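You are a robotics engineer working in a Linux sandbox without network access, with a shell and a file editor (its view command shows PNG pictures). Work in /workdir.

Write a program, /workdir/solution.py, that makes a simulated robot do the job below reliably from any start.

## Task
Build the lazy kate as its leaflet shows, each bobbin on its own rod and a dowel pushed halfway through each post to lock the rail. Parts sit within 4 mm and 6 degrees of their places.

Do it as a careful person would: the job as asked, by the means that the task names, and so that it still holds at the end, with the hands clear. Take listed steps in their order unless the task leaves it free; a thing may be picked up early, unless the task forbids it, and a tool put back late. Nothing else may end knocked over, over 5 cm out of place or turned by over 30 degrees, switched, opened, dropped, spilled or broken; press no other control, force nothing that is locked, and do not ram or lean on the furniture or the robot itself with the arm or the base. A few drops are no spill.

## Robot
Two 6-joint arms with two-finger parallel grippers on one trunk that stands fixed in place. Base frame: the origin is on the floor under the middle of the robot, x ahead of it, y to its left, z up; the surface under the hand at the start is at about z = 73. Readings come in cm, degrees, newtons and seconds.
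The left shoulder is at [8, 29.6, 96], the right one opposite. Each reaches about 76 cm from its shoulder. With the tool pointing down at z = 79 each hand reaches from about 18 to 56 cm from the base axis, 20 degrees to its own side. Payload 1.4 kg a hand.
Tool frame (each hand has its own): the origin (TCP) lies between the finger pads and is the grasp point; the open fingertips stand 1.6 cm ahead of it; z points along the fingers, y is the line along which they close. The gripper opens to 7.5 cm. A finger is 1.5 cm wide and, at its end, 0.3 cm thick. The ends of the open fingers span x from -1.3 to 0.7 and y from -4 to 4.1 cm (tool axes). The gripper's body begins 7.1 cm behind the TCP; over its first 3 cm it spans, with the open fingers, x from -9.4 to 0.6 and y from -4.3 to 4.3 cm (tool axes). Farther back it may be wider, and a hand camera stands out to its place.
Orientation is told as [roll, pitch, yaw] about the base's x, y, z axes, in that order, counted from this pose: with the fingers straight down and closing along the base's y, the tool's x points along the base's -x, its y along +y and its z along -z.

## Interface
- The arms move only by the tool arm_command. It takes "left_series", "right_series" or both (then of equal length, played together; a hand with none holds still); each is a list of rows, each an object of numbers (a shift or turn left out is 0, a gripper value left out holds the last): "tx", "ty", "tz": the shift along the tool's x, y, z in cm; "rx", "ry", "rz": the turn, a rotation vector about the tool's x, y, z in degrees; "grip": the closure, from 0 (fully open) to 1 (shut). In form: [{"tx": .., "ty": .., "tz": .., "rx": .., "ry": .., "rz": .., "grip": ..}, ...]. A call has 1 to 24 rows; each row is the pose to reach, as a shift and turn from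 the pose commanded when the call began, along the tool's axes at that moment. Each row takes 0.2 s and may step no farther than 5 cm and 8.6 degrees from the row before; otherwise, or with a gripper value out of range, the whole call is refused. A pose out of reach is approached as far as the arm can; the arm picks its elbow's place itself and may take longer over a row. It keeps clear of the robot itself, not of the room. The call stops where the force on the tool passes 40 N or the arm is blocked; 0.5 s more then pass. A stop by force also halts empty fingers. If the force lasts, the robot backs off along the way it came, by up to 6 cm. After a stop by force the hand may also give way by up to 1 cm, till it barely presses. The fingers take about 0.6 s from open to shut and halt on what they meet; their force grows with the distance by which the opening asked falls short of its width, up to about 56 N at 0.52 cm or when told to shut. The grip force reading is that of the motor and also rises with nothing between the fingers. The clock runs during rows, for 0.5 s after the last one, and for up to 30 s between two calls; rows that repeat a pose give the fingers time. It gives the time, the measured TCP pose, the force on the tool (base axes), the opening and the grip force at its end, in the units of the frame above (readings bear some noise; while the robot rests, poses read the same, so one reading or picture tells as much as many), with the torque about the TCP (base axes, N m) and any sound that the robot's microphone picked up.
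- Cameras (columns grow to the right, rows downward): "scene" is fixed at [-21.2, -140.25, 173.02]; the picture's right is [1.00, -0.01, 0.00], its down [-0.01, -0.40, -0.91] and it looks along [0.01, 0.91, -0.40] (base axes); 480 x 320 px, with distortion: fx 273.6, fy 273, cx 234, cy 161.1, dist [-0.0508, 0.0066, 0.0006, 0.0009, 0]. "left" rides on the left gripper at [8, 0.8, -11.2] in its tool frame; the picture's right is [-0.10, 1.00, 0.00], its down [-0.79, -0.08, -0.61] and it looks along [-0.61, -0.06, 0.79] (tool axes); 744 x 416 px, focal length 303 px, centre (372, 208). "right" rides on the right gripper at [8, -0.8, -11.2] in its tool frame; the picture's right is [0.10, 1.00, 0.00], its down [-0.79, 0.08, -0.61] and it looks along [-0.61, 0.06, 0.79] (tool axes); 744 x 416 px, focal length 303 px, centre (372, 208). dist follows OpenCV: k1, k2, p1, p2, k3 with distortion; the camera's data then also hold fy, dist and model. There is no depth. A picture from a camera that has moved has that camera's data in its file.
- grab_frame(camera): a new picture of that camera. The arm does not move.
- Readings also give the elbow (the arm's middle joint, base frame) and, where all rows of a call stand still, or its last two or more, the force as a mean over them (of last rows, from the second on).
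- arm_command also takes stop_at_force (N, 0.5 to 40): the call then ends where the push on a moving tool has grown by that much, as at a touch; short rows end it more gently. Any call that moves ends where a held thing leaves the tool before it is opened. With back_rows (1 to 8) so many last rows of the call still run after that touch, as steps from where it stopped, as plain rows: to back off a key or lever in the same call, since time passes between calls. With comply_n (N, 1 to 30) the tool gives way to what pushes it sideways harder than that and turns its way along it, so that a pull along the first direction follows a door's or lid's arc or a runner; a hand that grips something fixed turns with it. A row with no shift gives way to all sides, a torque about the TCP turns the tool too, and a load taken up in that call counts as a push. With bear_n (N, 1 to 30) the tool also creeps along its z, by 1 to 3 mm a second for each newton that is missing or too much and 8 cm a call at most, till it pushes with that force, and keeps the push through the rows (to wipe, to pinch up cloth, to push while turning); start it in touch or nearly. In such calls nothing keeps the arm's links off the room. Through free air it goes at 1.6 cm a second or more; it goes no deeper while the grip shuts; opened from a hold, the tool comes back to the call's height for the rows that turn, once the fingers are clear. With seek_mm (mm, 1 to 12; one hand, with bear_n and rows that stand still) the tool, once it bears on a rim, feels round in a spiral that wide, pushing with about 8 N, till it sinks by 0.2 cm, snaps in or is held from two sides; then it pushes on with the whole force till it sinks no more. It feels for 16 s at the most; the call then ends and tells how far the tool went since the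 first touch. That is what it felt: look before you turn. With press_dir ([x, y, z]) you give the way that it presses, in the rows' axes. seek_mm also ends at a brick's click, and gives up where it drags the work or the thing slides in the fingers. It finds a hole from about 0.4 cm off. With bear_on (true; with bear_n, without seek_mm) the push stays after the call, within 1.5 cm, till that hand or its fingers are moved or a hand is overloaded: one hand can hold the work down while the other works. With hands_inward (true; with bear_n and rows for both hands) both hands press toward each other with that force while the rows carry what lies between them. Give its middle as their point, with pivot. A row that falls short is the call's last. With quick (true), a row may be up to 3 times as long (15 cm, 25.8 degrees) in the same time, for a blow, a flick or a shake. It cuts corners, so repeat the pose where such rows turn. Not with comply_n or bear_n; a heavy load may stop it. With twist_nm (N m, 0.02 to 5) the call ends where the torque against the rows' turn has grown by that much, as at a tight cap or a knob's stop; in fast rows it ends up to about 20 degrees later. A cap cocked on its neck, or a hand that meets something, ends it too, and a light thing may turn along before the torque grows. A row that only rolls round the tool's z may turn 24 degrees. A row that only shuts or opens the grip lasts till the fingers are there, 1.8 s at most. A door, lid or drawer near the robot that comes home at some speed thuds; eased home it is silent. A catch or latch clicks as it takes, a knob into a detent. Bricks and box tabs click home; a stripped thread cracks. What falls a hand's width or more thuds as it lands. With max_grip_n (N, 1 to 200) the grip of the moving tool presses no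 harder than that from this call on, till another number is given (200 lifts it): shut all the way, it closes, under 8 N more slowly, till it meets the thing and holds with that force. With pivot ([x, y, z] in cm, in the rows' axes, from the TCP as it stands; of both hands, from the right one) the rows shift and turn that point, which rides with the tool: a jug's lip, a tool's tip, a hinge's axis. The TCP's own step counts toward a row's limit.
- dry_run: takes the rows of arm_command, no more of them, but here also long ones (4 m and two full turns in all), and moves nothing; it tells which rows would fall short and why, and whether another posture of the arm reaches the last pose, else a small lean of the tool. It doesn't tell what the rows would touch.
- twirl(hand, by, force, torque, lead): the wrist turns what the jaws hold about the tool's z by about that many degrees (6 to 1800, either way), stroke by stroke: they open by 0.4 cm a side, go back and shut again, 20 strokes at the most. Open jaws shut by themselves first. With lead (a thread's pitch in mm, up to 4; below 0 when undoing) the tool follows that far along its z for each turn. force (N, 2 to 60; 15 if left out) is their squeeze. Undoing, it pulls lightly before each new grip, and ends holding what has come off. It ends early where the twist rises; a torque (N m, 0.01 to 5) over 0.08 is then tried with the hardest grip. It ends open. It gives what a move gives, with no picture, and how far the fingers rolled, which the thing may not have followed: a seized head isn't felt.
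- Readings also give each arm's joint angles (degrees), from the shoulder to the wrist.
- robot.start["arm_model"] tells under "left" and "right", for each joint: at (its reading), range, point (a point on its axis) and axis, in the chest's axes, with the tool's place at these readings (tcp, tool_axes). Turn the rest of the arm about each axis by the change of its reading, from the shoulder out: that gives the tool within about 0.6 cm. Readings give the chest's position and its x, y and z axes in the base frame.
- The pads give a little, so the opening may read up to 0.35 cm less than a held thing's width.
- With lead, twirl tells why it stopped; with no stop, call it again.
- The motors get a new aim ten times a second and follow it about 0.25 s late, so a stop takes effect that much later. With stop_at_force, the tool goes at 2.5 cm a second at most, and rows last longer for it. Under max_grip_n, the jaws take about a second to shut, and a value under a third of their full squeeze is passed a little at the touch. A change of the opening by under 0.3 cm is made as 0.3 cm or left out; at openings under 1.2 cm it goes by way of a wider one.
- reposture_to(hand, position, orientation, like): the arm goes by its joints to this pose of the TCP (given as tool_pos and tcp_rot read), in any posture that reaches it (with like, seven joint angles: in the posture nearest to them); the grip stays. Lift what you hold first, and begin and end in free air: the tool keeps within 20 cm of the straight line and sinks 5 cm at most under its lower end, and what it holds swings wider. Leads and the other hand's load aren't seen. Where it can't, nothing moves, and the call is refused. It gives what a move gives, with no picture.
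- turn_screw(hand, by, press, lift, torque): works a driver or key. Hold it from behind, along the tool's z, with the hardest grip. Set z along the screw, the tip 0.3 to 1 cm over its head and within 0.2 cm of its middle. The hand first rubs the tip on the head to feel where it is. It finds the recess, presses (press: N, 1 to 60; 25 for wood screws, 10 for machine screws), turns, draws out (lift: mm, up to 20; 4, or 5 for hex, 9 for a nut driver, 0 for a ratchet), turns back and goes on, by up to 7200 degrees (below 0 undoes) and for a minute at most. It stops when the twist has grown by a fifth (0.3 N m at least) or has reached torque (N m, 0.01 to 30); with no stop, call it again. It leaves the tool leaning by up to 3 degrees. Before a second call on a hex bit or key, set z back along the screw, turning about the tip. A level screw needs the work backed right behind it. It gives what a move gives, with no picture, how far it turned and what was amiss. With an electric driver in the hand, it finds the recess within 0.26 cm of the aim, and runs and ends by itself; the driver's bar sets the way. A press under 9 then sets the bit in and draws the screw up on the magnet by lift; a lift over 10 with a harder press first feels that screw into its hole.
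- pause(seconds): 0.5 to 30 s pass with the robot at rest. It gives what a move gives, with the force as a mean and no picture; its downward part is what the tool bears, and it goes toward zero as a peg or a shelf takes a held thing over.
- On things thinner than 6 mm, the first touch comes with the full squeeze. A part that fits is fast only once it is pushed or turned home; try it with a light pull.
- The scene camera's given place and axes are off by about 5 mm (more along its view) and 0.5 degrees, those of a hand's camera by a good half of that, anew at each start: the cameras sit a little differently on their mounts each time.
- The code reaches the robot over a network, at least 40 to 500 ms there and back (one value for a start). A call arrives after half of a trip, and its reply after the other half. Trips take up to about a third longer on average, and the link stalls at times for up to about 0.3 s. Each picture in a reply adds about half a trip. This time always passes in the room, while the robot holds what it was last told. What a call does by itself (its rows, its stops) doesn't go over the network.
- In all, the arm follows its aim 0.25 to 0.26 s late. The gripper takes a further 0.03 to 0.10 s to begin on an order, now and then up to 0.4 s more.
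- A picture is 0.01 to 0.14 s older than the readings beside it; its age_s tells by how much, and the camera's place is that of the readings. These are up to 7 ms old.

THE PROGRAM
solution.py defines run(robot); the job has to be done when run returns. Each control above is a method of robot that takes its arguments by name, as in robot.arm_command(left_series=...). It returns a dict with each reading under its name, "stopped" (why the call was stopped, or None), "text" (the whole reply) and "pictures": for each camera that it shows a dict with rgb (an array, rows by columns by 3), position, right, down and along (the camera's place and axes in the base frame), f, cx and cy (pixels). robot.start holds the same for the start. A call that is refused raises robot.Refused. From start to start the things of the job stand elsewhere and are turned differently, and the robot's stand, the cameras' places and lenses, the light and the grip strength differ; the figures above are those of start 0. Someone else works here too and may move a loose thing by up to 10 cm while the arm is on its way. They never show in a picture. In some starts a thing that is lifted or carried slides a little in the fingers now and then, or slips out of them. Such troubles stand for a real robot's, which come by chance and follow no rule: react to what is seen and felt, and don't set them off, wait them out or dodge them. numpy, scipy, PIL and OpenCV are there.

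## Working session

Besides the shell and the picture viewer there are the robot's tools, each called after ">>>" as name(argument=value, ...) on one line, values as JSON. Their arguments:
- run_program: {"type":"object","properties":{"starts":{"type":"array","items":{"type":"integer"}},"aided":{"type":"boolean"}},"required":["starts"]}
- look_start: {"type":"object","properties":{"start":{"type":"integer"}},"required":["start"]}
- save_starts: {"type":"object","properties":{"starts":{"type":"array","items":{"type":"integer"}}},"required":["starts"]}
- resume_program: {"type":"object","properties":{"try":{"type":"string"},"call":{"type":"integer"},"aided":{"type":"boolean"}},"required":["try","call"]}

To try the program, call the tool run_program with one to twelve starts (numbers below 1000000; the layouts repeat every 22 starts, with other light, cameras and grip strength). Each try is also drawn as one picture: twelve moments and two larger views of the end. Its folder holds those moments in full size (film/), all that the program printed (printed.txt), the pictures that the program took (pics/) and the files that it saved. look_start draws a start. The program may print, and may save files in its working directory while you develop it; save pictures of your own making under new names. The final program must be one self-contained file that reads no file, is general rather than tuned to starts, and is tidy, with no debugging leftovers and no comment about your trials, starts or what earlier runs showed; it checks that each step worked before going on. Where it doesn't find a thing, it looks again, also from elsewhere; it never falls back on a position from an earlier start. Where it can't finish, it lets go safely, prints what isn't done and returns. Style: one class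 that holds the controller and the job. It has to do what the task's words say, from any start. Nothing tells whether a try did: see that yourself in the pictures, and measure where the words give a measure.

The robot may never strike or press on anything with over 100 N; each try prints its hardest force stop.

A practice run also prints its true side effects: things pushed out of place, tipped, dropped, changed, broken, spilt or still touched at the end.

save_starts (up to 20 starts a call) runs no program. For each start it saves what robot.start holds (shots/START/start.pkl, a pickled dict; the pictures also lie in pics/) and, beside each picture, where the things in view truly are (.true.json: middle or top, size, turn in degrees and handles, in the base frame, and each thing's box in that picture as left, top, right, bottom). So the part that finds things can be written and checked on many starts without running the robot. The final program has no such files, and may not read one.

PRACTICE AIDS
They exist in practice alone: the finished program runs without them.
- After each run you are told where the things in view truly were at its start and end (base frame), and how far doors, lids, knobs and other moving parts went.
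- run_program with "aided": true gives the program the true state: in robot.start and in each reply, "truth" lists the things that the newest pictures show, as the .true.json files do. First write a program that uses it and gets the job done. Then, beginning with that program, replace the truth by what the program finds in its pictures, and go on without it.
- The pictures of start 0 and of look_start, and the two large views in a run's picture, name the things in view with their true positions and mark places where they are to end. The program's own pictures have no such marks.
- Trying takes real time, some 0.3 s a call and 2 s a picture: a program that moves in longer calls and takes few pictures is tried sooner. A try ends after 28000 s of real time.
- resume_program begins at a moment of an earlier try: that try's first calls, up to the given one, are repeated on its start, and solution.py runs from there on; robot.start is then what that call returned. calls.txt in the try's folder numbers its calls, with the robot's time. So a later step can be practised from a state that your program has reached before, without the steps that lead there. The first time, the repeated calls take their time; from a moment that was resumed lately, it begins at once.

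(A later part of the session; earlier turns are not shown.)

```bash
cd /workdir; cat src/a_geom.py src/b_model.py src/c_vision.py
```

```text
"""Builds the lazy kate with two soft arms, guided by their hand cameras.

Lengths are in cm and angles in degrees. Poses are 4 x 4 matrices. The kit's frame has its origin on the mat
under the middle of the base, with x towards the leaflet, y to the left and z up.
"""
from itertools import product
from types import SimpleNamespace

import cv2
import numpy as np
from scipy.sparse.csgraph import dijkstra
from scipy.spatial.transform import Rotation

X, Y, Z = np.eye(3)


# ---------------------------------------------------------------- poses

def turn(vector):
    """Rotation matrix of a rotation vector in degrees."""
    return cv2.Rodrigues(np.radians(np.asarray(vector, float)))[0]


def turn_of(matrix):
    """Rotation vector, in degrees, of a rotation matrix or of a pose."""
    return Rotation.from_matrix(matrix[:3, :3]).as_rotvec(degrees=True)


def pose(place=(0, 0, 0), axes=None):
    result = np.eye(4)
    result[:3, 3] = place
    if axes is not None:
        result[:3, :3] = axes
    return result


def inverse(frame):
    return pose(-frame[:3, :3].T @ frame[:3, 3], frame[:3, :3].T)


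def carry(frame, points):
    return np.asarray(points, float) @ frame[:3, :3].T + frame[:3, 3]


def shifted(frame, shift):
    return pose(frame[:3, 3] + shift, frame[:3, :3])


def twisted(frame, twist, centre):
    """The frame after a shift (twist[:3]) and a turn (twist[3:]) about a point."""
    axes = turn(twist[3:])
    return pose(centre + twist[:3] - axes @ centre, axes) @ frame


def twist_between(start, end, centre):
    """The twist about a point that brings one frame to another."""
    motion = end @ inverse(start)
    return np.r_[carry(motion, centre) - centre, turn_of(motion)]


def unit(vectors):
    return vectors / np.maximum(np.linalg.norm(vectors, axis=-1, keepdims=True), 1e-9)


def cross(a, b):
    return a[..., [1, 2, 0]] * b[..., [2, 0, 1]] - a[..., [2, 0, 1]] * b[..., [1, 2, 0]]


def angle_between(a, b):
    return float(np.degrees(np.arccos(np.clip(unit(a) @ unit(b), -1, 1))))


# ---------------------------------------------------------------- the kit's shapes

COLOURS = {
    'mat': (116, 135, 152), 'table': (160, 108, 72), 'pine': (225, 172, 100), 'walnut': (100, 60, 38),
    'leather': (115, 68, 50), 'cherry': (195, 115, 70), 'steel': (130, 112, 96), 'maple': (220, 195, 140),
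    'red': (140, 38, 36), 'yellow': (180, 150, 28), 'blue': (36, 52, 112), 'black': (50, 50, 51),
    'ring': (150, 125, 70), 'paper': (235, 228, 210), 'hole': (60, 42, 26), 'room': (200, 188, 175),
    'silver': (170, 167, 163),
}


def block(colour, centre, size, bevel=0.0, axes=None, edges=True):
    return SimpleNamespace(kind='block', colour=colour, frame=pose(centre, axes), half=np.array(size) / 2,
                           bevel=bevel, edges=edges)


def cylinder(colour, centre, diameter, length, bevel=0.0, axes=None, edges=True):
    solid = block(colour, centre, (diameter, diameter, length), bevel, axes, edges)
    solid.kind = 'cylinder'
    return solid


def hole(centre, size, axes=None):
    """The mouth of a hole in a face: round for one size, else rectangular."""
    half = np.r_[np.broadcast_to(size, 2), 0] / 2
    return SimpleNamespace(kind='slot' if np.ndim(size) else 'bore', colour='hole', frame=pose(centre, axes),
                           half=half, bevel=0.0, edges=True)


def body(name, solids, frame=None):
    return SimpleNamespace(name=name, solids=solids, frame=np.eye(4) if frame is None else frame)


def without(things, unwanted):
    return [thing for thing in things if not any(thing is other for other in unwanted)]


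FLIP = turn((180, 0, 0))
BASE_TOP, TABLE_TOP = 2.4, -0.9
ROW_X = 1.2
POST_Y = 12.8
ROD_Y = 7.0
CROSS_HOLE = 14.7
GUIDE_HOLE = (-3.7, -3.5)
PEG_HOLE = (-3.5, 10.0)
POST_STANDS = [(0, 26), (0, 35)]
ROD_STANDS = [(10, 24), (10, 30.5), (10, 37)]
WASHER_STANDS = [(-10, 23), (-10, 30.5), (-10, 38)]
DOWEL_STANDS = [(-12.5, -24), (-12.5, -30)]
GUIDE_STAND = (10, -37)
PEG_STAND = (-11, -37)
RAIL_STAND = (-14, 0)

BASE = [block('pine', (0, 0, 1.2), (11.2, 31, 2.4)),
        *[hole((ROW_X, y, BASE_TOP), (1.42, 1.82)) for y in (-POST_Y, POST_Y)],
        *[hole((ROW_X, y, BASE_TOP), 0.78) for y in (-ROD_Y, 0, ROD_Y)],
        hole((*GUIDE_HOLE, BASE_TOP), (0.83, 1.23)), hole((*PEG_HOLE, BASE_TOP), 1.03)]
BOARD = [block('mat', (9, 0, -0.45), (58, 86, 0.9)),
         block('pine', (-6.05, 0, 0.3), (0.7, 18.6, 0.6)),
         *[block('pine', (0, y, 0.3), (6.7, 0.75, 0.6)) for y in (-15.97, 15.97)],
         *[block('pine', (x, y, 1.0), (2.9, 3.3, 2.0)) for x, y in POST_STANDS],
         *[block('pine', (x, y, 1.5), (2.3, 2.3, 3.0)) for x, y in ROD_STANDS],
         block('pine', (*GUIDE_STAND, 0.85), (2.3, 2.7, 1.7)),
         block('pine', (*PEG_STAND, 0.85), (2.5, 2.5, 1.7)), hole((*PEG_STAND, 1.7), 1.1),
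         *[block('pine', (x + dx, y, 0.72), (0.8, 1.9, 1.44), edges=False) for x, y in DOWEL_STANDS for dx in (-2, 2)],
         *[block('pine', (x, y, 0.4), (2.2, 2.2, 0.8), edges=False) for x, y in WASHER_STANDS],
         *[block('pine', (RAIL_STAND[0], y, 0.4), (3.6, 0.8, 0.8), edges=False) for y in (-10, 10)]]
POST = [block('walnut', (0, 0, 0.9), (1.4, 1.8, 1.8)), block('walnut', (0, 0, 7.4), (2.38, 2.78, 11.2), 0.15),
        block('walnut', (0, 0, 14.6), (1.42, 1.8, 3.2), 0.03), block('walnut', (0, 0, 16.3), (1.05, 1.45, 0.2), 0.02),
        *[hole((0.7 * side, 0, CROSS_HOLE), 0.78, turn((0, 90 * side, 0))) for side in (-1, 1)]]
ROD = [cylinder('steel', (0, 0, 7.5), 0.78, 15, 0.2)]
WASHER = [cylinder('leather', (0, 0, 0.25), 4.18, 0.5), hole((0, 0, 0.5), 0.95), hole((0, 0, 0), 0.95, FLIP)]
DOWEL = [cylinder('cherry', (0, 0, 3.2), 0.7, 6.4, 0.1)]
RAIL = [block('pine', (0, 0, 0.6), (3, 30, 1.2)),
        *[hole((0, y, z), size, axes) for z, axes in ((1.2, None), (0, FLIP)) for y, size in
          ((-POST_Y, (1.49, 1.88)), (-ROD_Y, 1.06), (0, 1.06), (ROD_Y, 1.06), (POST_Y, (1.49, 1.88)))]]
GUIDE = [block('maple', (0, 0, 0.75), (0.8, 1.2, 1.5)), block('maple', (0, 0, 4.05), (1.38, 1.8, 5.1), 0.15),
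         cylinder('ring', (0, 0, 7.55), 1.8, 0.25, axes=turn((0, 90, 0)), edges=False)]
PEG = [cylinder('black', (0, 0, 0.8), 0.97, 1.6, 0.1), cylinder('black', (0, 0, 2.15), 1.38, 1.3, 0.1),
       cylinder('black', (0, 0, 3.7), 2.18, 2.0, 0.3)]


def bobbin_shape(colour):
    return [cylinder('maple', (0, 0, 0.25), 5.58, 0.5), cylinder(colour, (0, 0, 5), 4.82, 9, 0.5),
            cylinder('maple', (0, 0, 9.75), 5.58, 0.5), hole((0, 0, 10), 0.85), hole((0, 0, 0), 0.85, FLIP)]


TABLE = [block('table', (18.5, 0, -2.4), (79, 126, 3), edges=False), block('room', (0, 75, 30), (120, 20, 80), edges=False)]
LEAFLET = [block('paper', (28.1, 0, 13.25), (0.6, 42, 32.6), axes=turn((0, 35.6, 0)), edges=False)]
TRUNK = [block('black', (1, 0, 70), (26, 92, 40)), block('black', (-2, 0, 120), (10, 10, 70)),
         *[cylinder('black', (7, y, 94), 10.4, 12) for y in (-30, 30)]]
KIT_GUESS = (44, 3, 73.9)
LOOSE_HEIGHT = 11.0


# ---------------------------------------------------------------- pictures

def tone(rgb):
    """Log brightness and two log colour ratios: their differences do not depend on light or colour cast."""
    red, green, blue = np.moveaxis(np.log(np.asarray(rgb, np.float32) + 12), -1, 0)
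    return np.stack([(red + green + blue) / 6, red - green, (red + green) / 2 - blue], -1)


TONES = {name: tone(rgb) for name, rgb in COLOURS.items()}
# Shares of an outline from which a fit speaks for a pose, shows a part, finds one anew, and leaves no doubt.
# Steel mirrors what is near it, so less of its outline is seen.
PLAIN_BARS = SimpleNamespace(even=0.5, there=0.52, found=0.6, clear=0.7)
BARS = {'steel': SimpleNamespace(even=0.2, there=0.35, found=0.3, clear=0.45),
        'silver': SimpleNamespace(even=0.3, there=0.42, found=0.55, clear=0.62)}


def as_seen(solid, frame, eye):
    """A solid as it looks in a body's pose. Of a rod that lies, only the band that mirrors the ceiling stands out."""
    if solid.colour != 'steel' or abs(frame[2, 2]) > 0.7:
        return solid
    distance = np.linalg.norm(carry(frame, solid.frame[:3, 3]) - eye)
    return cylinder('silver', solid.frame[:3, 3], np.interp(distance, (20, 40), (0.7, 0.54)), 2 * solid.half[2], 0.1)


def make_view(picture):
    """A camera's picture with its lens and its pose (x right, y down, z along)."""
    rgb = np.asarray(picture['rgb'], np.float32)
    axes = Rotation.from_matrix(np.array([picture['right'], picture['down'], picture['along']]).T).as_matrix()
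    return SimpleNamespace(rgb=rgb, tone=tone(cv2.GaussianBlur(rgb, (0, 0), 0.7)), focal=picture['f'],
                           centre=np.array([picture['cx'], picture['cy']]) - 0.5,
                           frame=pose(picture['position'], axes), hidden=np.zeros(rgb.shape[:2], bool))


def project(view, points):
    """Pixels and depths of points."""
    local = (points - view.frame[:3, 3]) @ view.frame[:3, :3]
    return local[..., :2] / np.maximum(local[..., 2:], 0.1) * view.focal + view.centre, local[..., 2]


def rays_of(view, pixels):
    flat = (np.asarray(pixels, float) - view.centre) / view.focal
    return unit(np.concatenate([flat, np.ones_like(flat[..., :1])], -1)) @ view.frame[:3, :3].T


def in_sight(view, pixels, margin=3):
    """Which pixels lie in the picture and not behind the fingers."""
    height, width = view.hidden.shape
    inside = np.all((pixels > margin) & (pixels < (width - 1 - margin, height - 1 - margin)), -1)
    spots = np.where(inside[..., None], pixels + 0.5, 0).astype(int)
    return inside & ~view.hidden[spots[..., 1], spots[..., 0]]


def cast(bodies, origin, rays):
    """For each ray: the distance to the first solid, that solid's tone, and its label."""
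    reach = np.full(len(rays), 1e3)
    tones = np.tile(TONES['room'], (len(rays), 1))
    owner = np.full(len(rays), -1)
    for index, thing in enumerate(bodies):
        for label, solid in enumerate(thing.solids, 100 * index):
            if solid.colour == 'hole':
                continue
            solid, frame = as_seen(solid, thing.frame, origin), thing.frame @ solid.frame
            offset = frame[:3, 3] - origin
            near = np.flatnonzero(offset @ offset - (rays @ offset) ** 2 < solid.half @ solid.half)
            if not len(near):
                continue
            start, way = -offset @ frame[:3, :3], rays[near] @ frame[:3, :3] + 1e-9
            low, high = (-solid.half - start) / way, (solid.half - start) / way
            enter, leave = np.minimum(low, high), np.maximum(low, high)
            if solid.kind == 'cylinder':
                a, b = (way[:, :2] ** 2).sum(1), way[:, :2] @ start[:2]
                square = b * b - a * (start[:2] @ start[:2] - solid.half[0] ** 2)
                root = np.sign(square) * np.sqrt(np.abs(square))
                enter[:, :2], leave[:, :2] = ((-b - root) / a)[:, None], ((-b + root) / a)[:, None]
            enter, leave = enter.max(1), leave.min(1)
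            hit = (enter < leave) & (enter > 0) & (enter < reach[near])
            reach[near[hit]], tones[near[hit]], owner[near[hit]] = enter[hit], TONES[solid.colour], label
    return reach, tones, owner


def solid_outline(solid, eye, spacing):
    """Points on a solid's edges as seen from eye, with tangents, outward ways and kinds, in its own frame.

    Kinds: 0 a silhouette, 1 a crease between two faces in view, 2 a hole's mouth.
    """
    half, bevel, found = solid.half, solid.bevel, []

    def add(points, tangents, outward, kind):
        found.append(np.column_stack([points, np.broadcast_to(tangents, points.shape),
                                      np.broadcast_to(outward, points.shape), np.broadcast_to(kind, len(points))]))

    def along(axis, least=2):
        length = max(half[axis] - bevel - 0.6 * spacing, 0.4 * half[axis])
        return np.linspace(-length, length, int(np.clip(2 * length / spacing, least, 70)))[:, None] * np.eye(3)[axis]

    def ring(least):
        count = 2 * int(np.clip(np.pi * half[0] / spacing, least, 30))
        angles = (np.arange(count) + 0.5) * 2 * np.pi / count
        return np.column_stack([np.cos(angles), np.sin(angles), np.zeros(count)])

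    if solid.kind == 'bore' and eye[2] > 0.2 * np.linalg.norm(eye):
        radial = ring(8)
        add(radial * half[0], cross(Z, radial), radial, 2)
    elif solid.kind == 'slot' and eye[2] > 0.2 * np.linalg.norm(eye):
        for axis in (0, 1):
            for side in (np.eye(3)[1 - axis], -np.eye(3)[1 - axis]):
                add(along(axis, 4) + side * half, np.eye(3)[axis], side, 2)
    elif solid.kind == 'block':
        for axis in range(3):
            for first in (np.eye(3)[axis - 1], -np.eye(3)[axis - 1]):
                for second in (np.eye(3)[axis - 2], -np.eye(3)[axis - 2]):
                    corner = (first + second) * (half - bevel)
                    facing = int((eye - corner) @ first > bevel) + int((eye - corner) @ second > bevel)
                    if facing == 1 or (facing == 2 and not bevel):
                        side = unit(cross(np.eye(3)[axis], eye - corner))
                        side *= np.sign(side @ (first + second) + 1e-9)
                        add(along(axis) + corner + bevel * side, np.eye(3)[axis], side, facing - 1)
    elif solid.kind == 'cylinder':
        distance = np.linalg.norm(eye[:2])
        if distance > 1.05 * half[0]:
            toward, sine = np.r_[eye[:2], 0] / distance, half[0] / distance
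            for sign in (-1, 1):
                side = sine * toward + sign * np.sqrt(1 - sine ** 2) * cross(Z, toward)
                add(along(2) + half[0] * side, Z, side, 0)
        radial = ring(6)
        for end in (Z, -Z):
            points = radial * (half[0] - bevel) + end * (half[2] - bevel)
            facing = (((eye - points) * radial).sum(1) > bevel).astype(int) + ((eye - points) @ end > bevel)
            side = unit(cross(cross(Z, radial), eye - points))
            side *= np.sign((side * (radial + end)).sum(1, keepdims=True) + 1e-9)
            keep = (facing == 1) | ((facing == 2) & (bevel == 0))
            add((points + 0.8 * bevel * side)[keep], cross(Z, radial)[keep], side[keep], facing[keep] - 1)
    return np.vstack(found) if found else np.zeros((0, 10))


def outline(view, bodies, scene, spacing=4.0):
    """The edges of some bodies that a view should show within a scene, with the contrast expected across each.

    A pale edge before the leaflet or the room may have any contrast, and counts as a crease.
    """
    eye, rows = view.frame[:3, 3], [np.zeros((0, 15))]
    for thing in bodies:
        index = next(k for k, other in enumerate(scene) if other is thing)
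        for label, solid in enumerate(thing.solids, 100 * index):
            solid, frame = as_seen(solid, thing.frame, eye), thing.frame @ solid.frame
            local = (frame[:3, 3] - eye) @ view.frame[:3, :3]
            if not solid.edges or np.any(np.abs(local[:2]) > local[2] * np.array([1.3, 0.75]) + 1.7 * solid.half.max()):
                continue
            edge = solid_outline(solid, carry(inverse(frame), eye), spacing * np.linalg.norm(local) / view.focal)
            rows.append(np.column_stack([carry(frame, edge[:, :3]), edge[:, 3:6] @ frame[:3, :3].T,
                                         edge[:, 6:9] @ frame[:3, :3].T, edge[:, 9],
                                         np.tile([*TONES[solid.colour], label, solid.bevel], (len(edge), 1))]))
    rows = np.vstack(rows)
    pixels, depth = project(view, rows[:, :3])
    keep = (depth > 2) & in_sight(view, pixels)
    facing = np.linalg.norm(cross(rows[:, 3:6], unit(rows[:, :3] - eye)), axis=1)
    keep &= np.diff(np.floor(np.cumsum(np.minimum(1.3 * facing, 1))), prepend=0) > 0
    rows, pixels = rows[keep], pixels[keep]
    points, kind = rows[:, :3], rows[:, 9].astype(int)
    normal = unit(project(view, points + 0.01 * rows[:, 3:6])[0] - pixels)[:, ::-1] * (1, -1)
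    normal *= np.sign(((project(view, points + 0.01 * rows[:, 6:9])[0] - pixels) * normal).sum(1, keepdims=True))
    count, distance = len(points), np.linalg.norm(points - eye, axis=1)
    beyond = pixels + (2 + 0.45 * rows[:, 14] * view.focal / distance)[:, None] * normal
    reach, tones, owner = cast(scene, eye, rays_of(view, np.vstack([pixels, beyond, pixels - 2 * normal])))
    reach = np.where(owner.reshape(3, count) == rows[:, 13], distance, reach.reshape(3, count))
    behind = tones[count:2 * count]
    contrast = rows[:, 10:13] - behind
    motley = np.all(behind == TONES['paper'], 1) | np.all(behind == TONES['room'], 1)
    kind[(kind == 0) & motley & (np.abs(contrast[:, 0]) < 0.2)] = 1
    contrast[kind == 2] = (-0.5, 0, 0)
    strength = np.linalg.norm(contrast, axis=1)
    keep = (reach[0] > distance - 0.45) & (reach.min(0) > distance - 1.0)
    keep &= (kind == 1) | (strength > 0.12)
    contrast[kind == 1] = (1, 0, 0)
    return SimpleNamespace(points=points[keep], normal=normal[keep], kind=kind[keep], contrast=unit(contrast[keep]),
                           strength=np.where(kind == 1, 0.25, strength)[keep])


def sample(image, pixels):
    """The image at fractional pixels, given as rows by columns by 2."""
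    return cv2.remap(image, pixels.astype(np.float32), None, cv2.INTER_LINEAR, borderMode=cv2.BORDER_REPLICATE)


def edge_scores(edges, steps):
    """How well steps in tone (edges by places by 3) match the contrast expected at each edge, from 0 to 1."""
    match = np.einsum('nsc,nc->ns', steps, edges.contrast)
    match = np.where(edges.kind[:, None] == 1, np.abs(match), np.maximum(match, 0))
    return match / (match + 0.25 * edges.strength[:, None] + 0.04)


def find_edges(view, edges, width):
    """Searches across each expected edge. Gives the pixel found and how sure it is."""
    pixels = project(view, edges.points)[0]
    offsets = np.arange(-width - 3, width + 3.1, 0.5)
    line = pixels[:, None] + offsets[:, None] * edges.normal[:, None]
    aside = edges.normal[:, None, ::-1] * (0.7, -0.7)
    tones = sample(view.tone, line)
    colours = (sample(view.rgb, line + aside) + sample(view.rgb, line - aside) + sample(view.rgb, line)) / 3
    scores = edge_scores(edges, tones[:, 4:-8] - tones[:, 8:-4])
    peak = np.pad((scores[:, 1:-1] >= scores[:, :-2]) & (scores[:, 1:-1] > scores[:, 2:]), ((0, 0), (1, 1)))
    best = np.argmax(scores * peak * np.exp(-0.5 * (offsets[6:-6] / (1.3 * width)) ** 2), 1)
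    rows = np.arange(len(best))
    window = colours[rows[:, None], best[:, None] + np.arange(1, 12)]
    step = window[:, :2].mean(1) - window[:, -2:].mean(1)
    slope = np.einsum('nsc,nc->ns', window[:, :-2] - window[:, 2:], step)
    slope = np.maximum(slope - 0.3 * slope.max(1, keepdims=True), 0) + 1e-6
    offset = offsets[best + 6] + slope @ np.linspace(-2, 2, 9) / slope.sum(1)
    found = pixels + offset[:, None] * edges.normal
    return found, (scores * peak)[rows, best] * in_sight(view, found)


def edge_slopes(view, edges, points, centre):
    """How far each edge moves across itself, in pixels, for each part of a twist of its body about a point."""
    local = (points - view.frame[:3, 3]) @ view.frame[:3, :3]
    inward = -(edges.normal * local[:, :2]).sum(1) / local[:, 2]
    slope = (np.column_stack([edges.normal, inward]) * view.focal / local[:, 2:]) @ view.frame[:3, :3].T
    return np.hstack([slope, np.radians(cross(points - centre, slope))])


def thinned(edges, count):
    pick = np.linspace(0, len(edges.points) - 1, min(len(edges.points), count)).astype(int)
    return SimpleNamespace(**{name: values[pick] for name, values in vars(edges).items()})


def edge_support(view, edges, spots, stride):
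    """How well a view supports each of many placings of some edges (edges by placings by 2)."""
    across = stride * edges.normal[:, None]
    scores = edge_scores(edges, sample(view.tone, spots - across) - sample(view.tone, spots + across))
    return np.where(edges.kind == 1, 0.3, 1.0) @ np.where(in_sight(view, spots), scores, 0.3)


def best_shift(view, edges, width):
    """The shift in pixels, up to a width, at which the expected edges match the picture best."""
    edges, stride = thinned(edges, 260), 1.5 if width < 12 else 2.5
    steps = np.arange(-(width // stride), width // stride + 1) * stride
    shifts = np.stack(np.meshgrid(steps, steps), -1).reshape(-1, 2)
    support = edge_support(view, edges, project(view, edges.points)[0][:, None] + shifts, stride)
    return shifts[np.argmax(support / len(edges.points) - 0.035 * ((shifts / width) ** 2).sum(1))]


def fit_twist(sightings, centre, offset, spread, width):
    """The twist about a point that lays edges onto what views show, held to a prior.

    sightings: pairs of a view and edges. The prior puts the twist at -offset, with the covariance spread.
    Gives the twist, its covariance and, for each sighting, which edges were found where they should be.
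    """
    found = [find_edges(view, edges, width) for view, edges in sightings]
    prior = np.linalg.inv(spread)
    twist, agree, information = np.zeros(6), [], prior
    for scale in np.geomspace(max(0.7 * width, 1.0), max(0.2 * width, 0.7), 5):
        information, pull, agree = prior.copy(), -prior @ (twist + offset), []
        motion = twisted(np.eye(4), twist, centre)
        for (view, edges), (pixels, sure) in zip(sightings, found):
            points = carry(motion, edges.points)
            miss = ((pixels - project(view, points)[0]) * edges.normal).sum(1)
            weight = np.clip((sure - 0.2) / 0.35, 0, 1) * np.array([1.0, 0.3, 1.5])[edges.kind]
            weight = weight / (1 + (miss / scale) ** 2) ** 2 / scale ** 2
            slopes = edge_slopes(view, edges, points, centre)
            information += slopes.T @ (slopes * weight[:, None])
            pull += slopes.T @ (weight * miss)
            agree.append((np.abs(miss) < 1.2) & (sure > 0.3))
        twist = twist + np.linalg.solve(information, pull)
    return twist, np.linalg.inv(information), agree


def spread_of(shift, angle):
    """Covariance of a twist from its deviations."""
    return np.diag(np.r_[np.broadcast_to(shift, 3), np.broadcast_to(angle, 3)] ** 2.0)


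def wobble(lever, shift, angle):
    """Covariance of the twist about a point when a body moves and turns about a pivot; lever leads from it there."""
    transfer = np.eye(6)
    transfer[:3, 3:] = np.radians(cross(np.eye(3), np.asarray(lever, float))).T
    return transfer @ spread_of(shift, angle) @ transfer.T


def share_found(sightings, agree):
    """The share of outline points that were found, creases left out, and how many were looked for."""
    flags = np.concatenate([ok[edges.kind != 1] for (_, edges), ok in zip(sightings, agree)] + [np.zeros(0, bool)])
    return (flags.mean() if len(flags) else 0.0), len(flags)


def fit_camera(view, bodies, scene, spread, search):
    """Corrects a view's pose by the edges of bodies whose places are known. search is in pixels."""
    guess = view.frame
    result = SimpleNamespace(share=0.0, count=0, spread=spread)
    edges = outline(view, bodies, scene)
    if len(edges.points) < 20:
        return result
    right, down = best_shift(view, edges, search) / view.focal
    view.frame = view.frame @ pose(axes=turn(np.degrees([down, -right, 0]) * 0.85))
    for width in [w for w in (14, 9) if w < search] + [6, 4, 2.5, 2]:
        edges = outline(view, bodies, scene)
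        if len(edges.points) < 20:
            break
        centre = view.frame[:3, 3]
        twist, result.spread, agree = fit_twist([(view, edges)], centre, -twist_between(guess, view.frame, centre),
                                                spread, width)
        view.frame = inverse(twisted(np.eye(4), twist, centre)) @ view.frame
        result.share, result.count = share_found([(view, edges)], agree)
    return result


def fit_body(views, thing, scene, frame, guess, spread):
    """Fits a body's pose to its edges in some views, beginning at a frame. spread, about its middle, holds it to a guess."""
    moved = body(thing.name, thing.solids, frame)
    scene = without(scene, [thing]) + [moved]
    bars = BARS.get(as_seen(thing.solids[0], frame, Z).colour, PLAIN_BARS)
    result = SimpleNamespace(share=0.0, count=0, spread=spread, frame=frame, bars=bars)
    for width in (7, 4.5, 3, 2, 2):
        sightings = [(view, outline(view, [moved], scene, 3.0)) for view in views]
        sightings = [(view, edges) for view, edges in sightings if len(edges.points) > 3]
        if not sightings:
            break
        centre = carry(moved.frame, thing.middle)
        offset = twist_between(guess, moved.frame, carry(guess, thing.middle))
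        twist, result.spread, agree = fit_twist(sightings, centre, offset, spread, width)
        result.frame = moved.frame = twisted(moved.frame, twist, centre)
        result.share, result.count = share_found(sightings, agree)
    return result


def scan_body(views, thing, scene, centre, spread):
    """Tries many twists about a point, drawn from a spread. Gives the body's pose after the best, if it is clearly better."""
    scene = without(scene, [thing]) + [thing]
    sightings = [(view, thinned(outline(view, [thing], scene, 3.0), 130)) for view in views]
    sightings = [(view, edges) for view, edges in sightings if len(edges.points) > 3]
    if not sightings:
        return None
    random, best = np.random.default_rng(0), np.zeros(6)
    for scale, stride, count in ((1.5, 2.5, 4000), (0.3, 1.5, 600)):
        twists = best + random.multivariate_normal(np.zeros(6), spread, count) * random.uniform(0, scale, (count, 1))
        twists[:2] = np.zeros(6), best
        turns, total = Rotation.from_rotvec(twists[:, 3:], degrees=True).as_matrix(), 0
        for view, edges in sightings:
            points = (turns @ (edges.points - centre).T).transpose(2, 0, 1) + centre + twists[:, :3]
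            total = total + edge_support(view, edges, project(view, points)[0], stride)
        winner = np.argmax(total)
        best = twists[winner]
    return twisted(thing.frame, best, centre) if total[winner] > 1.06 * total[0] + 1 else None
```

```bash
cd /workdir; cat src/d_arm.py src/e_errors.py
```

```text
# ---------------------------------------------------------------- the arms

TOOL_DOWN = np.diag([-1.0, 1.0, -1.0])
FULL_GAP = 7.5
TAKING_PLAY, LEAVING_PLAY = 1.8, 0.8
JOINT_LEVERS = np.array([0.8, 0.8, 0.6, 0.35, 0.3, 0.2])

# A finger's outline from its own camera, as (x, y beyond the pad, z) in the tool frame.
FINGER_BACK = np.array([(0.6, 0.31, 1.55), (0.6, 0.455, 0.8), (0.6, 0.6, -0.11), (0.6, 0.745, -0.9),
                        (0.6, 0.985, -1.65), (0.6, 1.265, -2.3), (0.6, 1.5, -2.95), (0.6, 1.745, -3.45)])
FINGER_PAD = np.array([(0.5, 0.05, 1.6), (-0.45, 0.05, 1.6), (-0.9, 0.055, 1.16), (-1.27, 0.06, 0.77),
                       (-1.6, 0.05, 0.33), (-1.96, 0.065, -0.04), (-2.33, 0.08, -0.4)])
FINGER_ROOT = np.array([(0.6, 2.7, -5.2), (0.6, 2.9, -7), (-9.4, 2.9, -7), (-9.4, 0, -6), (-5, 0, -3.4), (0.6, 0, -7)])
# Balls (x, y, z, radius) that cover one finger and the rest of the hand.
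FINGER_BALLS = np.array([(x, radius, z, radius) for z, radius, xs in [
    (1.38, 0.22, (0.4, 0.0, -0.4)), (0.6, 0.27, (0.35, -0.4, -1.1)), (-0.5, 0.38, (0.25, -0.9, -2.0)),
    (-1.9, 0.58, (0.05, -1.5, -3.0)), (-3.5, 0.9, (-0.25, -2.3, -4.3)), (-5.6, 1.35, (-0.7, -3.2, -5.7, -8.1))]
    for x in xs])
HAND_BALLS = np.array([(x, y, -8.2, 1.6) for x in (-0.9, -3.3, -5.7, -8.0) for y in (-3.4, -1.1, 1.1, 3.4)]
                      + [(-4.4, 0, -11.5, 3.2), (-4.4, 0, -14.5, 3.2), (-4.4, 0, -17.5, 3.5), (-8.0, 0, -11, 1.8),
                         (0.5, 0, -12.7, 1.0), (3, 0, -12.6, 1.1), (5.5, 0, -12.4, 1.3), (8.6, 0, -12.1, 2.6)])


def tool_axes(tilt, heading, roll=0.0):
    """Axes of a tool that leans forward from pointing down, towards a heading, rolled about its own z."""
    return turn((0, 0, heading)) @ turn((0, -tilt, 0)) @ TOOL_DOWN @ turn((0, 0, roll))


def spin(axis, angles):
    """Rotation matrices about one of the three axes."""
    cosine, sine = np.cos(np.radians(angles)), np.sin(np.radians(angles))
    result = np.zeros(np.shape(angles) + (3, 3))
    first, second = (axis + 1) % 3, (axis + 2) % 3
    result[..., axis, axis] = 1
    result[..., first, first] = result[..., second, second] = cosine
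    result[..., second, first], result[..., first, second] = sine, -sine
    return result


def make_linkage(model, chest):
    """The arm's links in its reference posture: upper arm up, forearm ahead, tool down. Joints count from there."""
    joints, reference = [0, 1, 3, 4, 5, 6], np.array([0, 0, 90, 90, 90, 0])
    points = np.vstack([np.array(model['point'])[joints], model['tcp']]) + chest
    axes = unit(np.array(model['axis'], float)[joints])
    for k, change in enumerate(reference - np.array(model['at'])[joints]):
        motion = twisted(np.eye(4), np.r_[0, 0, 0, axes[k] * change], points[k])
        points[k:], axes[k:] = carry(motion, points[k:]), axes[k:] @ motion[:3, :3].T
    points[4, :2] = points[5, :2]
    limits = (np.array(model['range'])[joints] - reference[:, None]) * np.sign(axes.sum(1))[:, None]
    return SimpleNamespace(foot=points[0], links=np.diff(points[[0, 1, 2, 3, 4, 6]], axis=0), limits=np.sort(limits))


def forward(linkage, joints):
    """Tool poses for joint angles (any number by 6), with a point on each joint's axis and the axes."""
    joints = np.asarray(joints, float)
    frames = [spin(2, joints[..., 0])]
    for k, axis in enumerate((1, 1, 1, 0, 2)):
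        frames.append(frames[-1] @ spin(axis, joints[..., k + 1]))
    points = [np.broadcast_to(linkage.foot, joints.shape[:-1] + (3,))]
    for k, link in zip((0, 1, 2, 3, 5), linkage.links):
        points.append(points[-1] + frames[k] @ link)
    tool = np.zeros(joints.shape[:-1] + (4, 4))
    tool[..., :3, :3], tool[..., :3, 3], tool[..., 3, 3] = frames[5] @ TOOL_DOWN, points[5], 1
    axes = [frame[..., axis] for frame, axis in zip(frames, (2, 1, 1, 1, 0, 2))]
    return tool, np.stack(points[:5] + points[4:5], -2), np.stack(axes, -2)


def backward(linkage, tools):
    """Joint angles, elbow up, for tool poses. Out of reach, the arm comes out stretched."""
    axes = tools[..., :3, :3] @ TOOL_DOWN
    wrist = tools[..., :3, 3] - axes @ linkage.links[4] - linkage.foot
    swing = np.degrees(np.arctan2(wrist[..., 1], wrist[..., 0]))
    local = spin(2, -swing) @ axes
    pitch = np.arctan2(local[..., 0, 2], local[..., 2, 2])
    side = -np.arcsin(np.clip(local[..., 1, 2], -1, 1))
    roll = np.arctan2(local[..., 1, 0], local[..., 1, 1])
    offset, upper, fore, drop = linkage.links[:4, 2] + 1j * linkage.links[:4, 0]
    span = wrist[..., 2] + 1j * np.hypot(wrist[..., 0], wrist[..., 1]) - offset - drop * np.exp(1j * pitch)
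    bend = np.arccos(np.clip((abs(span) ** 2 - abs(upper) ** 2 - abs(fore) ** 2) / (2 * abs(upper * fore)), -1, 1))
    elbow = bend - np.angle(fore / upper)
    shoulder = np.angle(span / (upper + fore * np.exp(1j * elbow)))
    rest = np.degrees(np.stack([shoulder, elbow, pitch - shoulder - elbow, side, roll], -1))
    return np.concatenate([swing[..., None], rest], -1)


def joint_room(linkage, joints):
    """Degrees left before the nearest joint limit or a nearly stretched elbow."""
    stretched = -np.degrees(np.arctan2(linkage.links[2, 0], linkage.links[2, 2]))
    room = np.minimum(joints - linkage.limits[:, 0], linkage.limits[:, 1] - joints)
    room[..., 2] = np.minimum(room[..., 2], joints[..., 2] - stretched - 16)
    room[..., 4] -= 10
    return room.min(-1)


def sag_torques(points, axes):
    """Roughly the torque that the arm's own weight puts on each joint, in N m."""
    centres = np.array([(points[1] + points[2]) / 2, (points[2] + points[3]) / 2, points[4], points[4] - 6 * axes[5]])
    weights = np.array([15, 10, 4.5, 9]) * (np.array([1, 2, 3, 5]) >= np.arange(6)[:, None])
    moments = (cross(centres - points[:, None], -Z) * weights[..., None]).sum(1) / 100
    return (moments * axes).sum(1)


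def hand_balls(gap):
    """Balls that cover a hand, for one gap between its fingers or for each of many."""
    finger = FINGER_BALLS + np.asarray(gap)[..., None, None] * (0, 0.5, 0, 0)
    rest = np.broadcast_to(HAND_BALLS, finger.shape[:-2] + HAND_BALLS.shape)
    return np.concatenate([finger, finger * (1, -1, 1, 1), rest], -2)


def shape_balls(solids):
    """Balls that roughly fill a shape."""
    balls = []
    for solid in solids:
        if solid.colour == 'hole':
            continue
        radius = min(solid.half.min(), 1.2)
        counts = np.ceil((solid.half - radius) / max(radius, 0.5) - 0.05).astype(int) + 1
        spans = [np.linspace(radius - half, half - radius, count) for half, count in zip(solid.half, counts)]
        grid = np.stack(np.meshgrid(*spans), -1).reshape(-1, 3)
        if solid.kind == 'cylinder':
            rim = np.abs(grid[:, :2]).max(1) > solid.half[0] - radius - 1e-6
            grid = grid[rim]
            grid[:, :2] = unit(grid[:, :2]) * (solid.half[0] - radius)
        balls.append(np.column_stack([carry(solid.frame, grid), np.full(len(grid), radius)]))
    return np.vstack(balls)


def place_balls(frames, balls):
    """Balls carried by each of some poses."""
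    centres = balls[..., :3] @ np.swapaxes(frames[..., :3, :3], -1, -2) + frames[..., None, :3, 3]
    return np.concatenate([centres, np.broadcast_to(balls[..., 3:], centres.shape[:-1] + (1,))], -1)


def link_balls(points):
    """Balls along the upper arm, the forearm and the wrist, from the joints' points."""
    steps = [(1, 0.6, 4.5), (1, 0.8, 4.5), (1, 1.0, 5.5), (2, 0.2, 5.0), (2, 0.4, 4.0), (2, 0.6, 4.0), (2, 0.8, 4.0),
             (2, 1.0, 4.8), (3, 0.6, 5.0), (3, 1.0, 5.8)]
    centres = np.stack([points[..., k, :] * (1 - share) + points[..., k + 1, :] * share for k, share, _ in steps], -2)
    radii = np.broadcast_to(np.array(steps)[:, 2:], centres.shape[:-1] + (1,))
    return np.concatenate([centres, radii], -1)


def clearance(balls, bodies, horizon=6.0):
    """For each set of balls, its least distance from some bodies, up to a horizon."""
    flat = balls.reshape(-1, 4)
    least = np.full(len(flat), horizon)
    low, high = (flat[:, :3] - flat[:, 3:] - horizon).T.copy(), (flat[:, :3] + flat[:, 3:] + horizon).T.copy()
    for thing in bodies:
        for solid in thing.solids:
            if solid.colour == 'hole':
                continue
            frame = thing.frame @ solid.frame
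            extent = np.abs(frame[:3, :3]) @ solid.half
            near = np.flatnonzero(low[2] < frame[2, 3] + extent[2])
            for axis in (1, 0):
                near = near[(low[axis, near] < frame[axis, 3] + extent[axis])
                            & (high[axis, near] > frame[axis, 3] - extent[axis])]
            if not len(near):
                continue
            local = np.abs((flat[near, :3] - frame[:3, 3]) @ frame[:3, :3])
            if solid.kind == 'cylinder':
                local[:, 0] = local[:, 1] = np.hypot(local[:, 0], local[:, 1])
            beyond = (local - solid.half)[:, int(solid.kind == 'cylinder'):]
            distance = np.linalg.norm(np.maximum(beyond, 0), axis=1) + np.minimum(beyond.max(1), 0)
            least[near] = np.minimum(least[near], distance - flat[near, 3])
    return least.reshape(balls.shape[:-1]).min(-1)


def ball_clearance(balls, others):
    """For each set of balls, its least distance from one other set."""
    squares = (balls[..., :3] ** 2).sum(-1)[..., None] + (others[:, :3] ** 2).sum(-1) - 2 * balls[..., :3] @ others[:, :3].T
    return (np.sqrt(np.maximum(squares, 0)) - balls[..., 3:] - others[:, 3]).min((-1, -2))


def lowest(balls):
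    return (balls[..., 2] - balls[..., 3]).min(-1)


def cheapest_path(nodes, risks, risk, known):
    """The cheapest path through some postures from the first to the second, or None, and its greatest risk.

    The risks along a step are only worked out once it lies on a promising path, and are kept in known.
    Steps that pass near a place where another one was blocked become less promising.
    """
    places = nodes * JOINT_LEVERS
    lengths = np.linalg.norm(places[:, None] - places, axis=-1) + 1e-6
    hopes, costs = lengths + 5 + np.maximum(risks[:, None], risks), np.full(lengths.shape, np.nan)

    def search(graph):
        totals, before = dijkstra(graph, indices=1, return_predecessors=True)
        path = [0]
        while np.isfinite(totals[0]) and path[-1] != 1:
            path.append(before[path[-1]])
        return path if len(path) > 1 else None

    def check(a, b):
        if (a, b) not in known:
            known[a, b] = risk(np.linspace(nodes[a], nodes[b], int(lengths[a, b] / 1.2) + 4))
        costs[a, b] = costs[b, a] = lengths[a, b] + 5 + known[a, b].max()
        blocked = np.linspace(places[a], places[b], len(known[a, b]))[known[a, b] > 40]
        if len(blocked):
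            squares = ((places - blocked[len(blocked) // 2]) ** 2).sum(1)
            along = (squares[:, None] - squares + lengths ** 2) / (2 * lengths)
            nearest = np.clip(along, 0, lengths)
            hopes[:] += 30 * np.exp(-(squares[:, None] - nearest * (2 * along - nearest)) / 25)

    for step in list(known):
        check(*step)
    for _ in range(80):
        path = search(np.where(np.isnan(costs), hopes, costs)) or []
        open_steps = [step for step in zip(path, path[1:]) if np.isnan(costs[step])]
        if not open_steps:
            break
        for step in open_steps:
            check(*step)
    path = search(np.where(np.isnan(costs), np.inf, costs))
    return path, (costs - lengths - 5)[path[:-1], path[1:]].max() if path else np.inf


def stirring(count, radius, way):
    """Shifts that circle round a way, out to a radius and back to the middle."""
    steps = np.arange(count)
    radii = radius * np.minimum(np.minimum(0.4 + 1.2 * steps / count, 1), (count - 1 - steps) / 3)
    first = unit(cross(way, Y if abs(way[1]) < 0.7 else X))
    angles = np.radians(45 * steps)[:, None]
    return radii[:, None] * (np.cos(angles) * first + np.sin(angles) * cross(way, first))


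def hide_balls(view, balls):
    """Marks what some balls cover in a view as hidden."""
    mask = view.hidden.astype(np.uint8)
    for (pixel, depth), radius in zip(zip(*project(view, balls[:, :3])), balls[:, 3]):
        if depth > radius and np.abs(pixel).max() < 2000:
            cv2.circle(mask, tuple(pixel.astype(int)), int((radius + 0.3) * view.focal / depth), 1, -1)
    view.hidden = mask > 0


def hide_fingers(view, tool, gap):
    """Marks what a hand's own fingers cover in its view as hidden."""
    mask = np.zeros(view.hidden.shape, np.uint8)
    pieces = [np.array([(x, y, z) for x in (-9.4, 0.7) for y in (-6.5, 6.5) for z in (-6.1, -9)])]
    for sign in (-1, 1):
        for corners in (np.vstack([FINGER_BACK[:4], FINGER_PAD]), np.vstack([FINGER_BACK[3:], FINGER_PAD[-1:], FINGER_ROOT])):
            pieces.append((corners + (0, gap / 2, 0)) * (1, sign, 1))
    for corners in pieces:
        cv2.fillConvexPoly(mask, cv2.convexHull(project(view, carry(tool, corners))[0].round().astype(np.int32)), 1)
    view.hidden = cv2.dilate(mask, np.ones((7, 7), np.uint8)) > 0


def finger_edges(view, gap):
    """The fingers' edges, for a view whose pose is given in the tool frame."""
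    points, normals = [], []
    for sign in (-1, 1):
        for line, outward in ((FINGER_BACK, 1), (FINGER_PAD, -1)):
            line = (line + (0, gap / 2, 0)) * (1, sign, 1)
            for start, end in zip(line[:-1], line[1:]):
                across = unit(np.subtract(*project(view, np.array([end, start]))[0]))[::-1] * (1, -1)
                points += [start + (end - start) * share for share in (0.15, 0.38, 0.62, 0.85)]
                normals += [across * np.sign(across[0] * sign * outward)] * 4
        tip = np.array([(0.6, sign * (gap / 2 + y), 1.6) for y in (0.12, 0.15, 0.18, 0.21, 0.24)])
        points, normals = points + list(tip), normals + [np.array([0.0, -1.0])] * len(tip)
    count = len(points)
    return SimpleNamespace(points=np.array(points), normal=np.array(normals), kind=np.zeros(count, int),
                           contrast=np.tile([-1.0, 0, 0], (count, 1)), strength=np.full(count, 0.4))


def fit_mount(views, gaps, nominal):
    """Where a camera truly sits in its tool's frame, from the fingers in its pictures. None if they don't show."""
    views = [SimpleNamespace(**{**vars(view), 'frame': nominal, 'hidden': np.zeros_like(view.hidden)}) for view in views]
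    best = (0.45, None)
    for depth in (-0.7, 0.0, 0.7):
        mount = nominal @ pose((0, 0, depth))
        views[0].frame = mount
        shift = best_shift(views[0], finger_edges(views[0], gaps[0]), 30)
        mount = mount @ pose(np.r_[-shift * (14.5 - depth) / views[0].focal, 0])
        for width in (8, 5, 3, 2, 2):
            for view in views:
                view.frame = mount
            sightings = [(view, finger_edges(view, gap)) for view, gap in zip(views, gaps)]
            twist, _, agree = fit_twist(sightings, mount[:3, 3], -twist_between(nominal, mount, mount[:3, 3]),
                                        spread_of(0.5, 0.15), width)
            mount = inverse(twisted(np.eye(4), twist, mount[:3, 3])) @ mount
        best = max(best, (share_found(sightings, agree)[0], mount), key=lambda pair: pair[0])
    return best[1]


# ---------------------------------------------------------------- where an arm truly is

# An arm's errors, six numbers each: its foot's pose, joint offsets, flex, backlash, passing joint errors,
# the tool's pose on the wrist, and the pose of the held part in the fingers.
FOOT, JOINT_TERMS, PASSING, BEND, HOLD = slice(0, 6), slice(6, 30), slice(24, 30), slice(30, 36), slice(36, 42)
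ERROR_SPREAD = np.array([[3, 3, 2, 1.2, 1.2, 3], [2.5] * 6, [0.01, 0.15, 0.2, 0.5, 0.5, 0.3], [0.1] * 6,
                         [0.08, 0.08, 0.1, 0.15, 0.15, 0.15], [0.25, 0.25, 0.25, 0.4, 0.4, 0.4], [0.01] * 6]).ravel()
USUAL_TERMS = np.array([[0] * 6, [0, 0.12, 0.15, 0.6, 0.6, 0], [-0.1] * 6, [0] * 6], float)
PICTURE_NOISE = spread_of(0.02, 0.05)


def read_pose(reply, side):
    axes = Rotation.from_euler('xyz', reply[side + '_tcp_rot'], degrees=True).as_matrix()
    return pose(reply[side + '_tool_pos'], axes @ TOOL_DOWN)


def make_arm(start, side):
    linkage = make_linkage(start['arm_model'][side], np.array(start['chest position']))
    read = read_pose(start, side)
    camera = inverse(read) @ make_view(start['pictures'][side]).frame
    arm = SimpleNamespace(side=side, linkage=linkage, read=read, read_joints=backward(linkage, read),
                          read_camera=camera, camera=camera, gap=start[side + '_finger_gap'], sense=np.zeros(6),
                          foot=np.eye(4), terms=USUAL_TERMS.copy(), bend=np.eye(4), hold=np.eye(4), part=None,
                          grip=np.eye(4), width=0.0, spread=np.diag(ERROR_SPREAD ** 2), barred=[], view=None)
    locate(arm)
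    return arm


def error_factors(arm, joints):
    """What each of the joint terms is multiplied by in a posture."""
    return np.array([np.ones(6), sag_torques(*forward(arm.linkage, joints)[1:]), arm.sense, np.ones(6)])


def locate(arm):
    """Works out the true joints and tool pose from the readings, and carries the held part along."""
    arm.joints = arm.read_joints + (arm.terms * error_factors(arm, arm.read_joints)).sum(0)
    arm.tool = tool_at(arm, arm.joints)
    if arm.part:
        arm.part.frame = arm.tool @ arm.hold


def tool_at(arm, joints):
    return arm.foot @ forward(arm.linkage, joints)[0] @ arm.bend


def joints_for(arm, tools):
    return backward(arm.linkage, inverse(arm.foot) @ tools @ inverse(arm.bend))


def reading_for(arm, joints):
    """The pose that the tool would read in a true posture."""
    guess = joints - arm.joints + arm.read_joints
    return forward(arm.linkage, joints - (arm.terms * error_factors(arm, guess)).sum(0))[0]


def follow(arm, read):
    """Takes in a new reading. The farther the arm went, the less is left of its passing errors."""
    joints = backward(arm.linkage, read)
    step = joints - arm.read_joints
    arm.read, arm.read_joints, arm.sense = read, joints, np.clip(arm.sense + step / 0.2, -1, 1)
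    keep = np.ones(len(ERROR_SPREAD))
    keep[PASSING] = np.exp(-np.abs(step).sum() / 60 - np.minimum(np.abs(step), 1) / 8)
    arm.terms[3] *= keep[PASSING]
    arm.spread = arm.spread * np.outer(keep, keep) + np.diag((1 - keep ** 2) * ERROR_SPREAD ** 2)
    locate(arm)


def error_slopes(arm, centre, of_arm=1.0, of_hold=0.0):
    """The twist about a point that each error gives the tool (of_arm) and a part within the fingers (of_hold)."""
    def screws(points, axes):
        return np.hstack([np.radians(cross(axes, centre - points)), axes]).T

    def free(frame):
        return np.hstack([np.vstack([frame[:3, :3], np.zeros((3, 3))]), screws(frame[:3, 3], frame[:3, :3].T)])

    points, axes = forward(arm.linkage, arm.joints)[1:]
    joints = screws(carry(arm.foot, points), axes @ arm.foot[:3, :3].T)
    own = np.hstack([free(np.eye(4)), *[joints * factor for factor in error_factors(arm, arm.read_joints)],
                     free(arm.tool)])
    return np.hstack([of_arm * own, of_hold * free(arm.tool)])


def absorb(arm, slopes, twist, prior, posterior, trust=0.15):
    """Kalman update of an arm's errors by a fit that went from a prior to a posterior spread and found a twist."""
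    seen = trust * (np.linalg.inv(posterior) - np.linalg.inv(prior))
    soften = np.linalg.inv(np.eye(6) + seen @ PICTURE_NOISE)
    seen, pull = soften @ seen, trust * soften @ np.linalg.solve(posterior, twist)
    gain = arm.spread @ slopes.T @ np.linalg.inv(np.eye(6) + seen @ slopes @ arm.spread @ slopes.T)
    step = gain @ pull
    spread = arm.spread - gain @ seen @ slopes @ arm.spread
    arm.spread = (spread + spread.T) / 2
    arm.terms += step[JOINT_TERMS].reshape(4, 6)
    arm.foot = twisted(arm.foot, step[FOOT], np.zeros(3))
    arm.bend = arm.bend @ twisted(np.eye(4), step[BEND], np.zeros(3))
    arm.hold = twisted(arm.hold, step[HOLD], np.zeros(3))
    locate(arm)


def hold_spread(shift, angle):
    """How a part may move between the pads, which nearly fix it in three ways of the six."""
    return spread_of((shift, 0.04, shift), (1.0, angle, 1.0))


def set_hold(arm, frame, shift, angle):
    """Takes the held part to lie at a pose, give or take a shift and an angle."""
    arm.hold, arm.part.frame = inverse(arm.tool) @ frame, frame
    arm.spread[HOLD], arm.spread[:, HOLD] = 0, 0
    arm.spread[HOLD, HOLD] = hold_spread(shift, angle)


def grips_width(arm, width):
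    """Whether the fingers' gap fits a thing of that width."""
    return width - 0.5 < arm.gap < width + 0.35


def load_balls(arm):
    """Balls that fill the held part, in the tool's frame. None for an empty hand."""
    return place_balls(arm.hold, shape_balls(arm.part.solids)) if arm.part else None


def arm_balls(arm, joints, gap, load=None):
    """Balls that cover an arm, and a load, in each of some true postures."""
    tools, points, _ = forward(arm.linkage, joints)
    tools = arm.foot @ tools @ arm.bend
    groups = [place_balls(tools, hand_balls(gap)), link_balls(carry(arm.foot, points))]
    return np.concatenate(groups if load is None else groups + [place_balls(tools, load)], -2)


def own_balls(arm):
    return arm_balls(arm, arm.joints, arm.gap, load_balls(arm))
```

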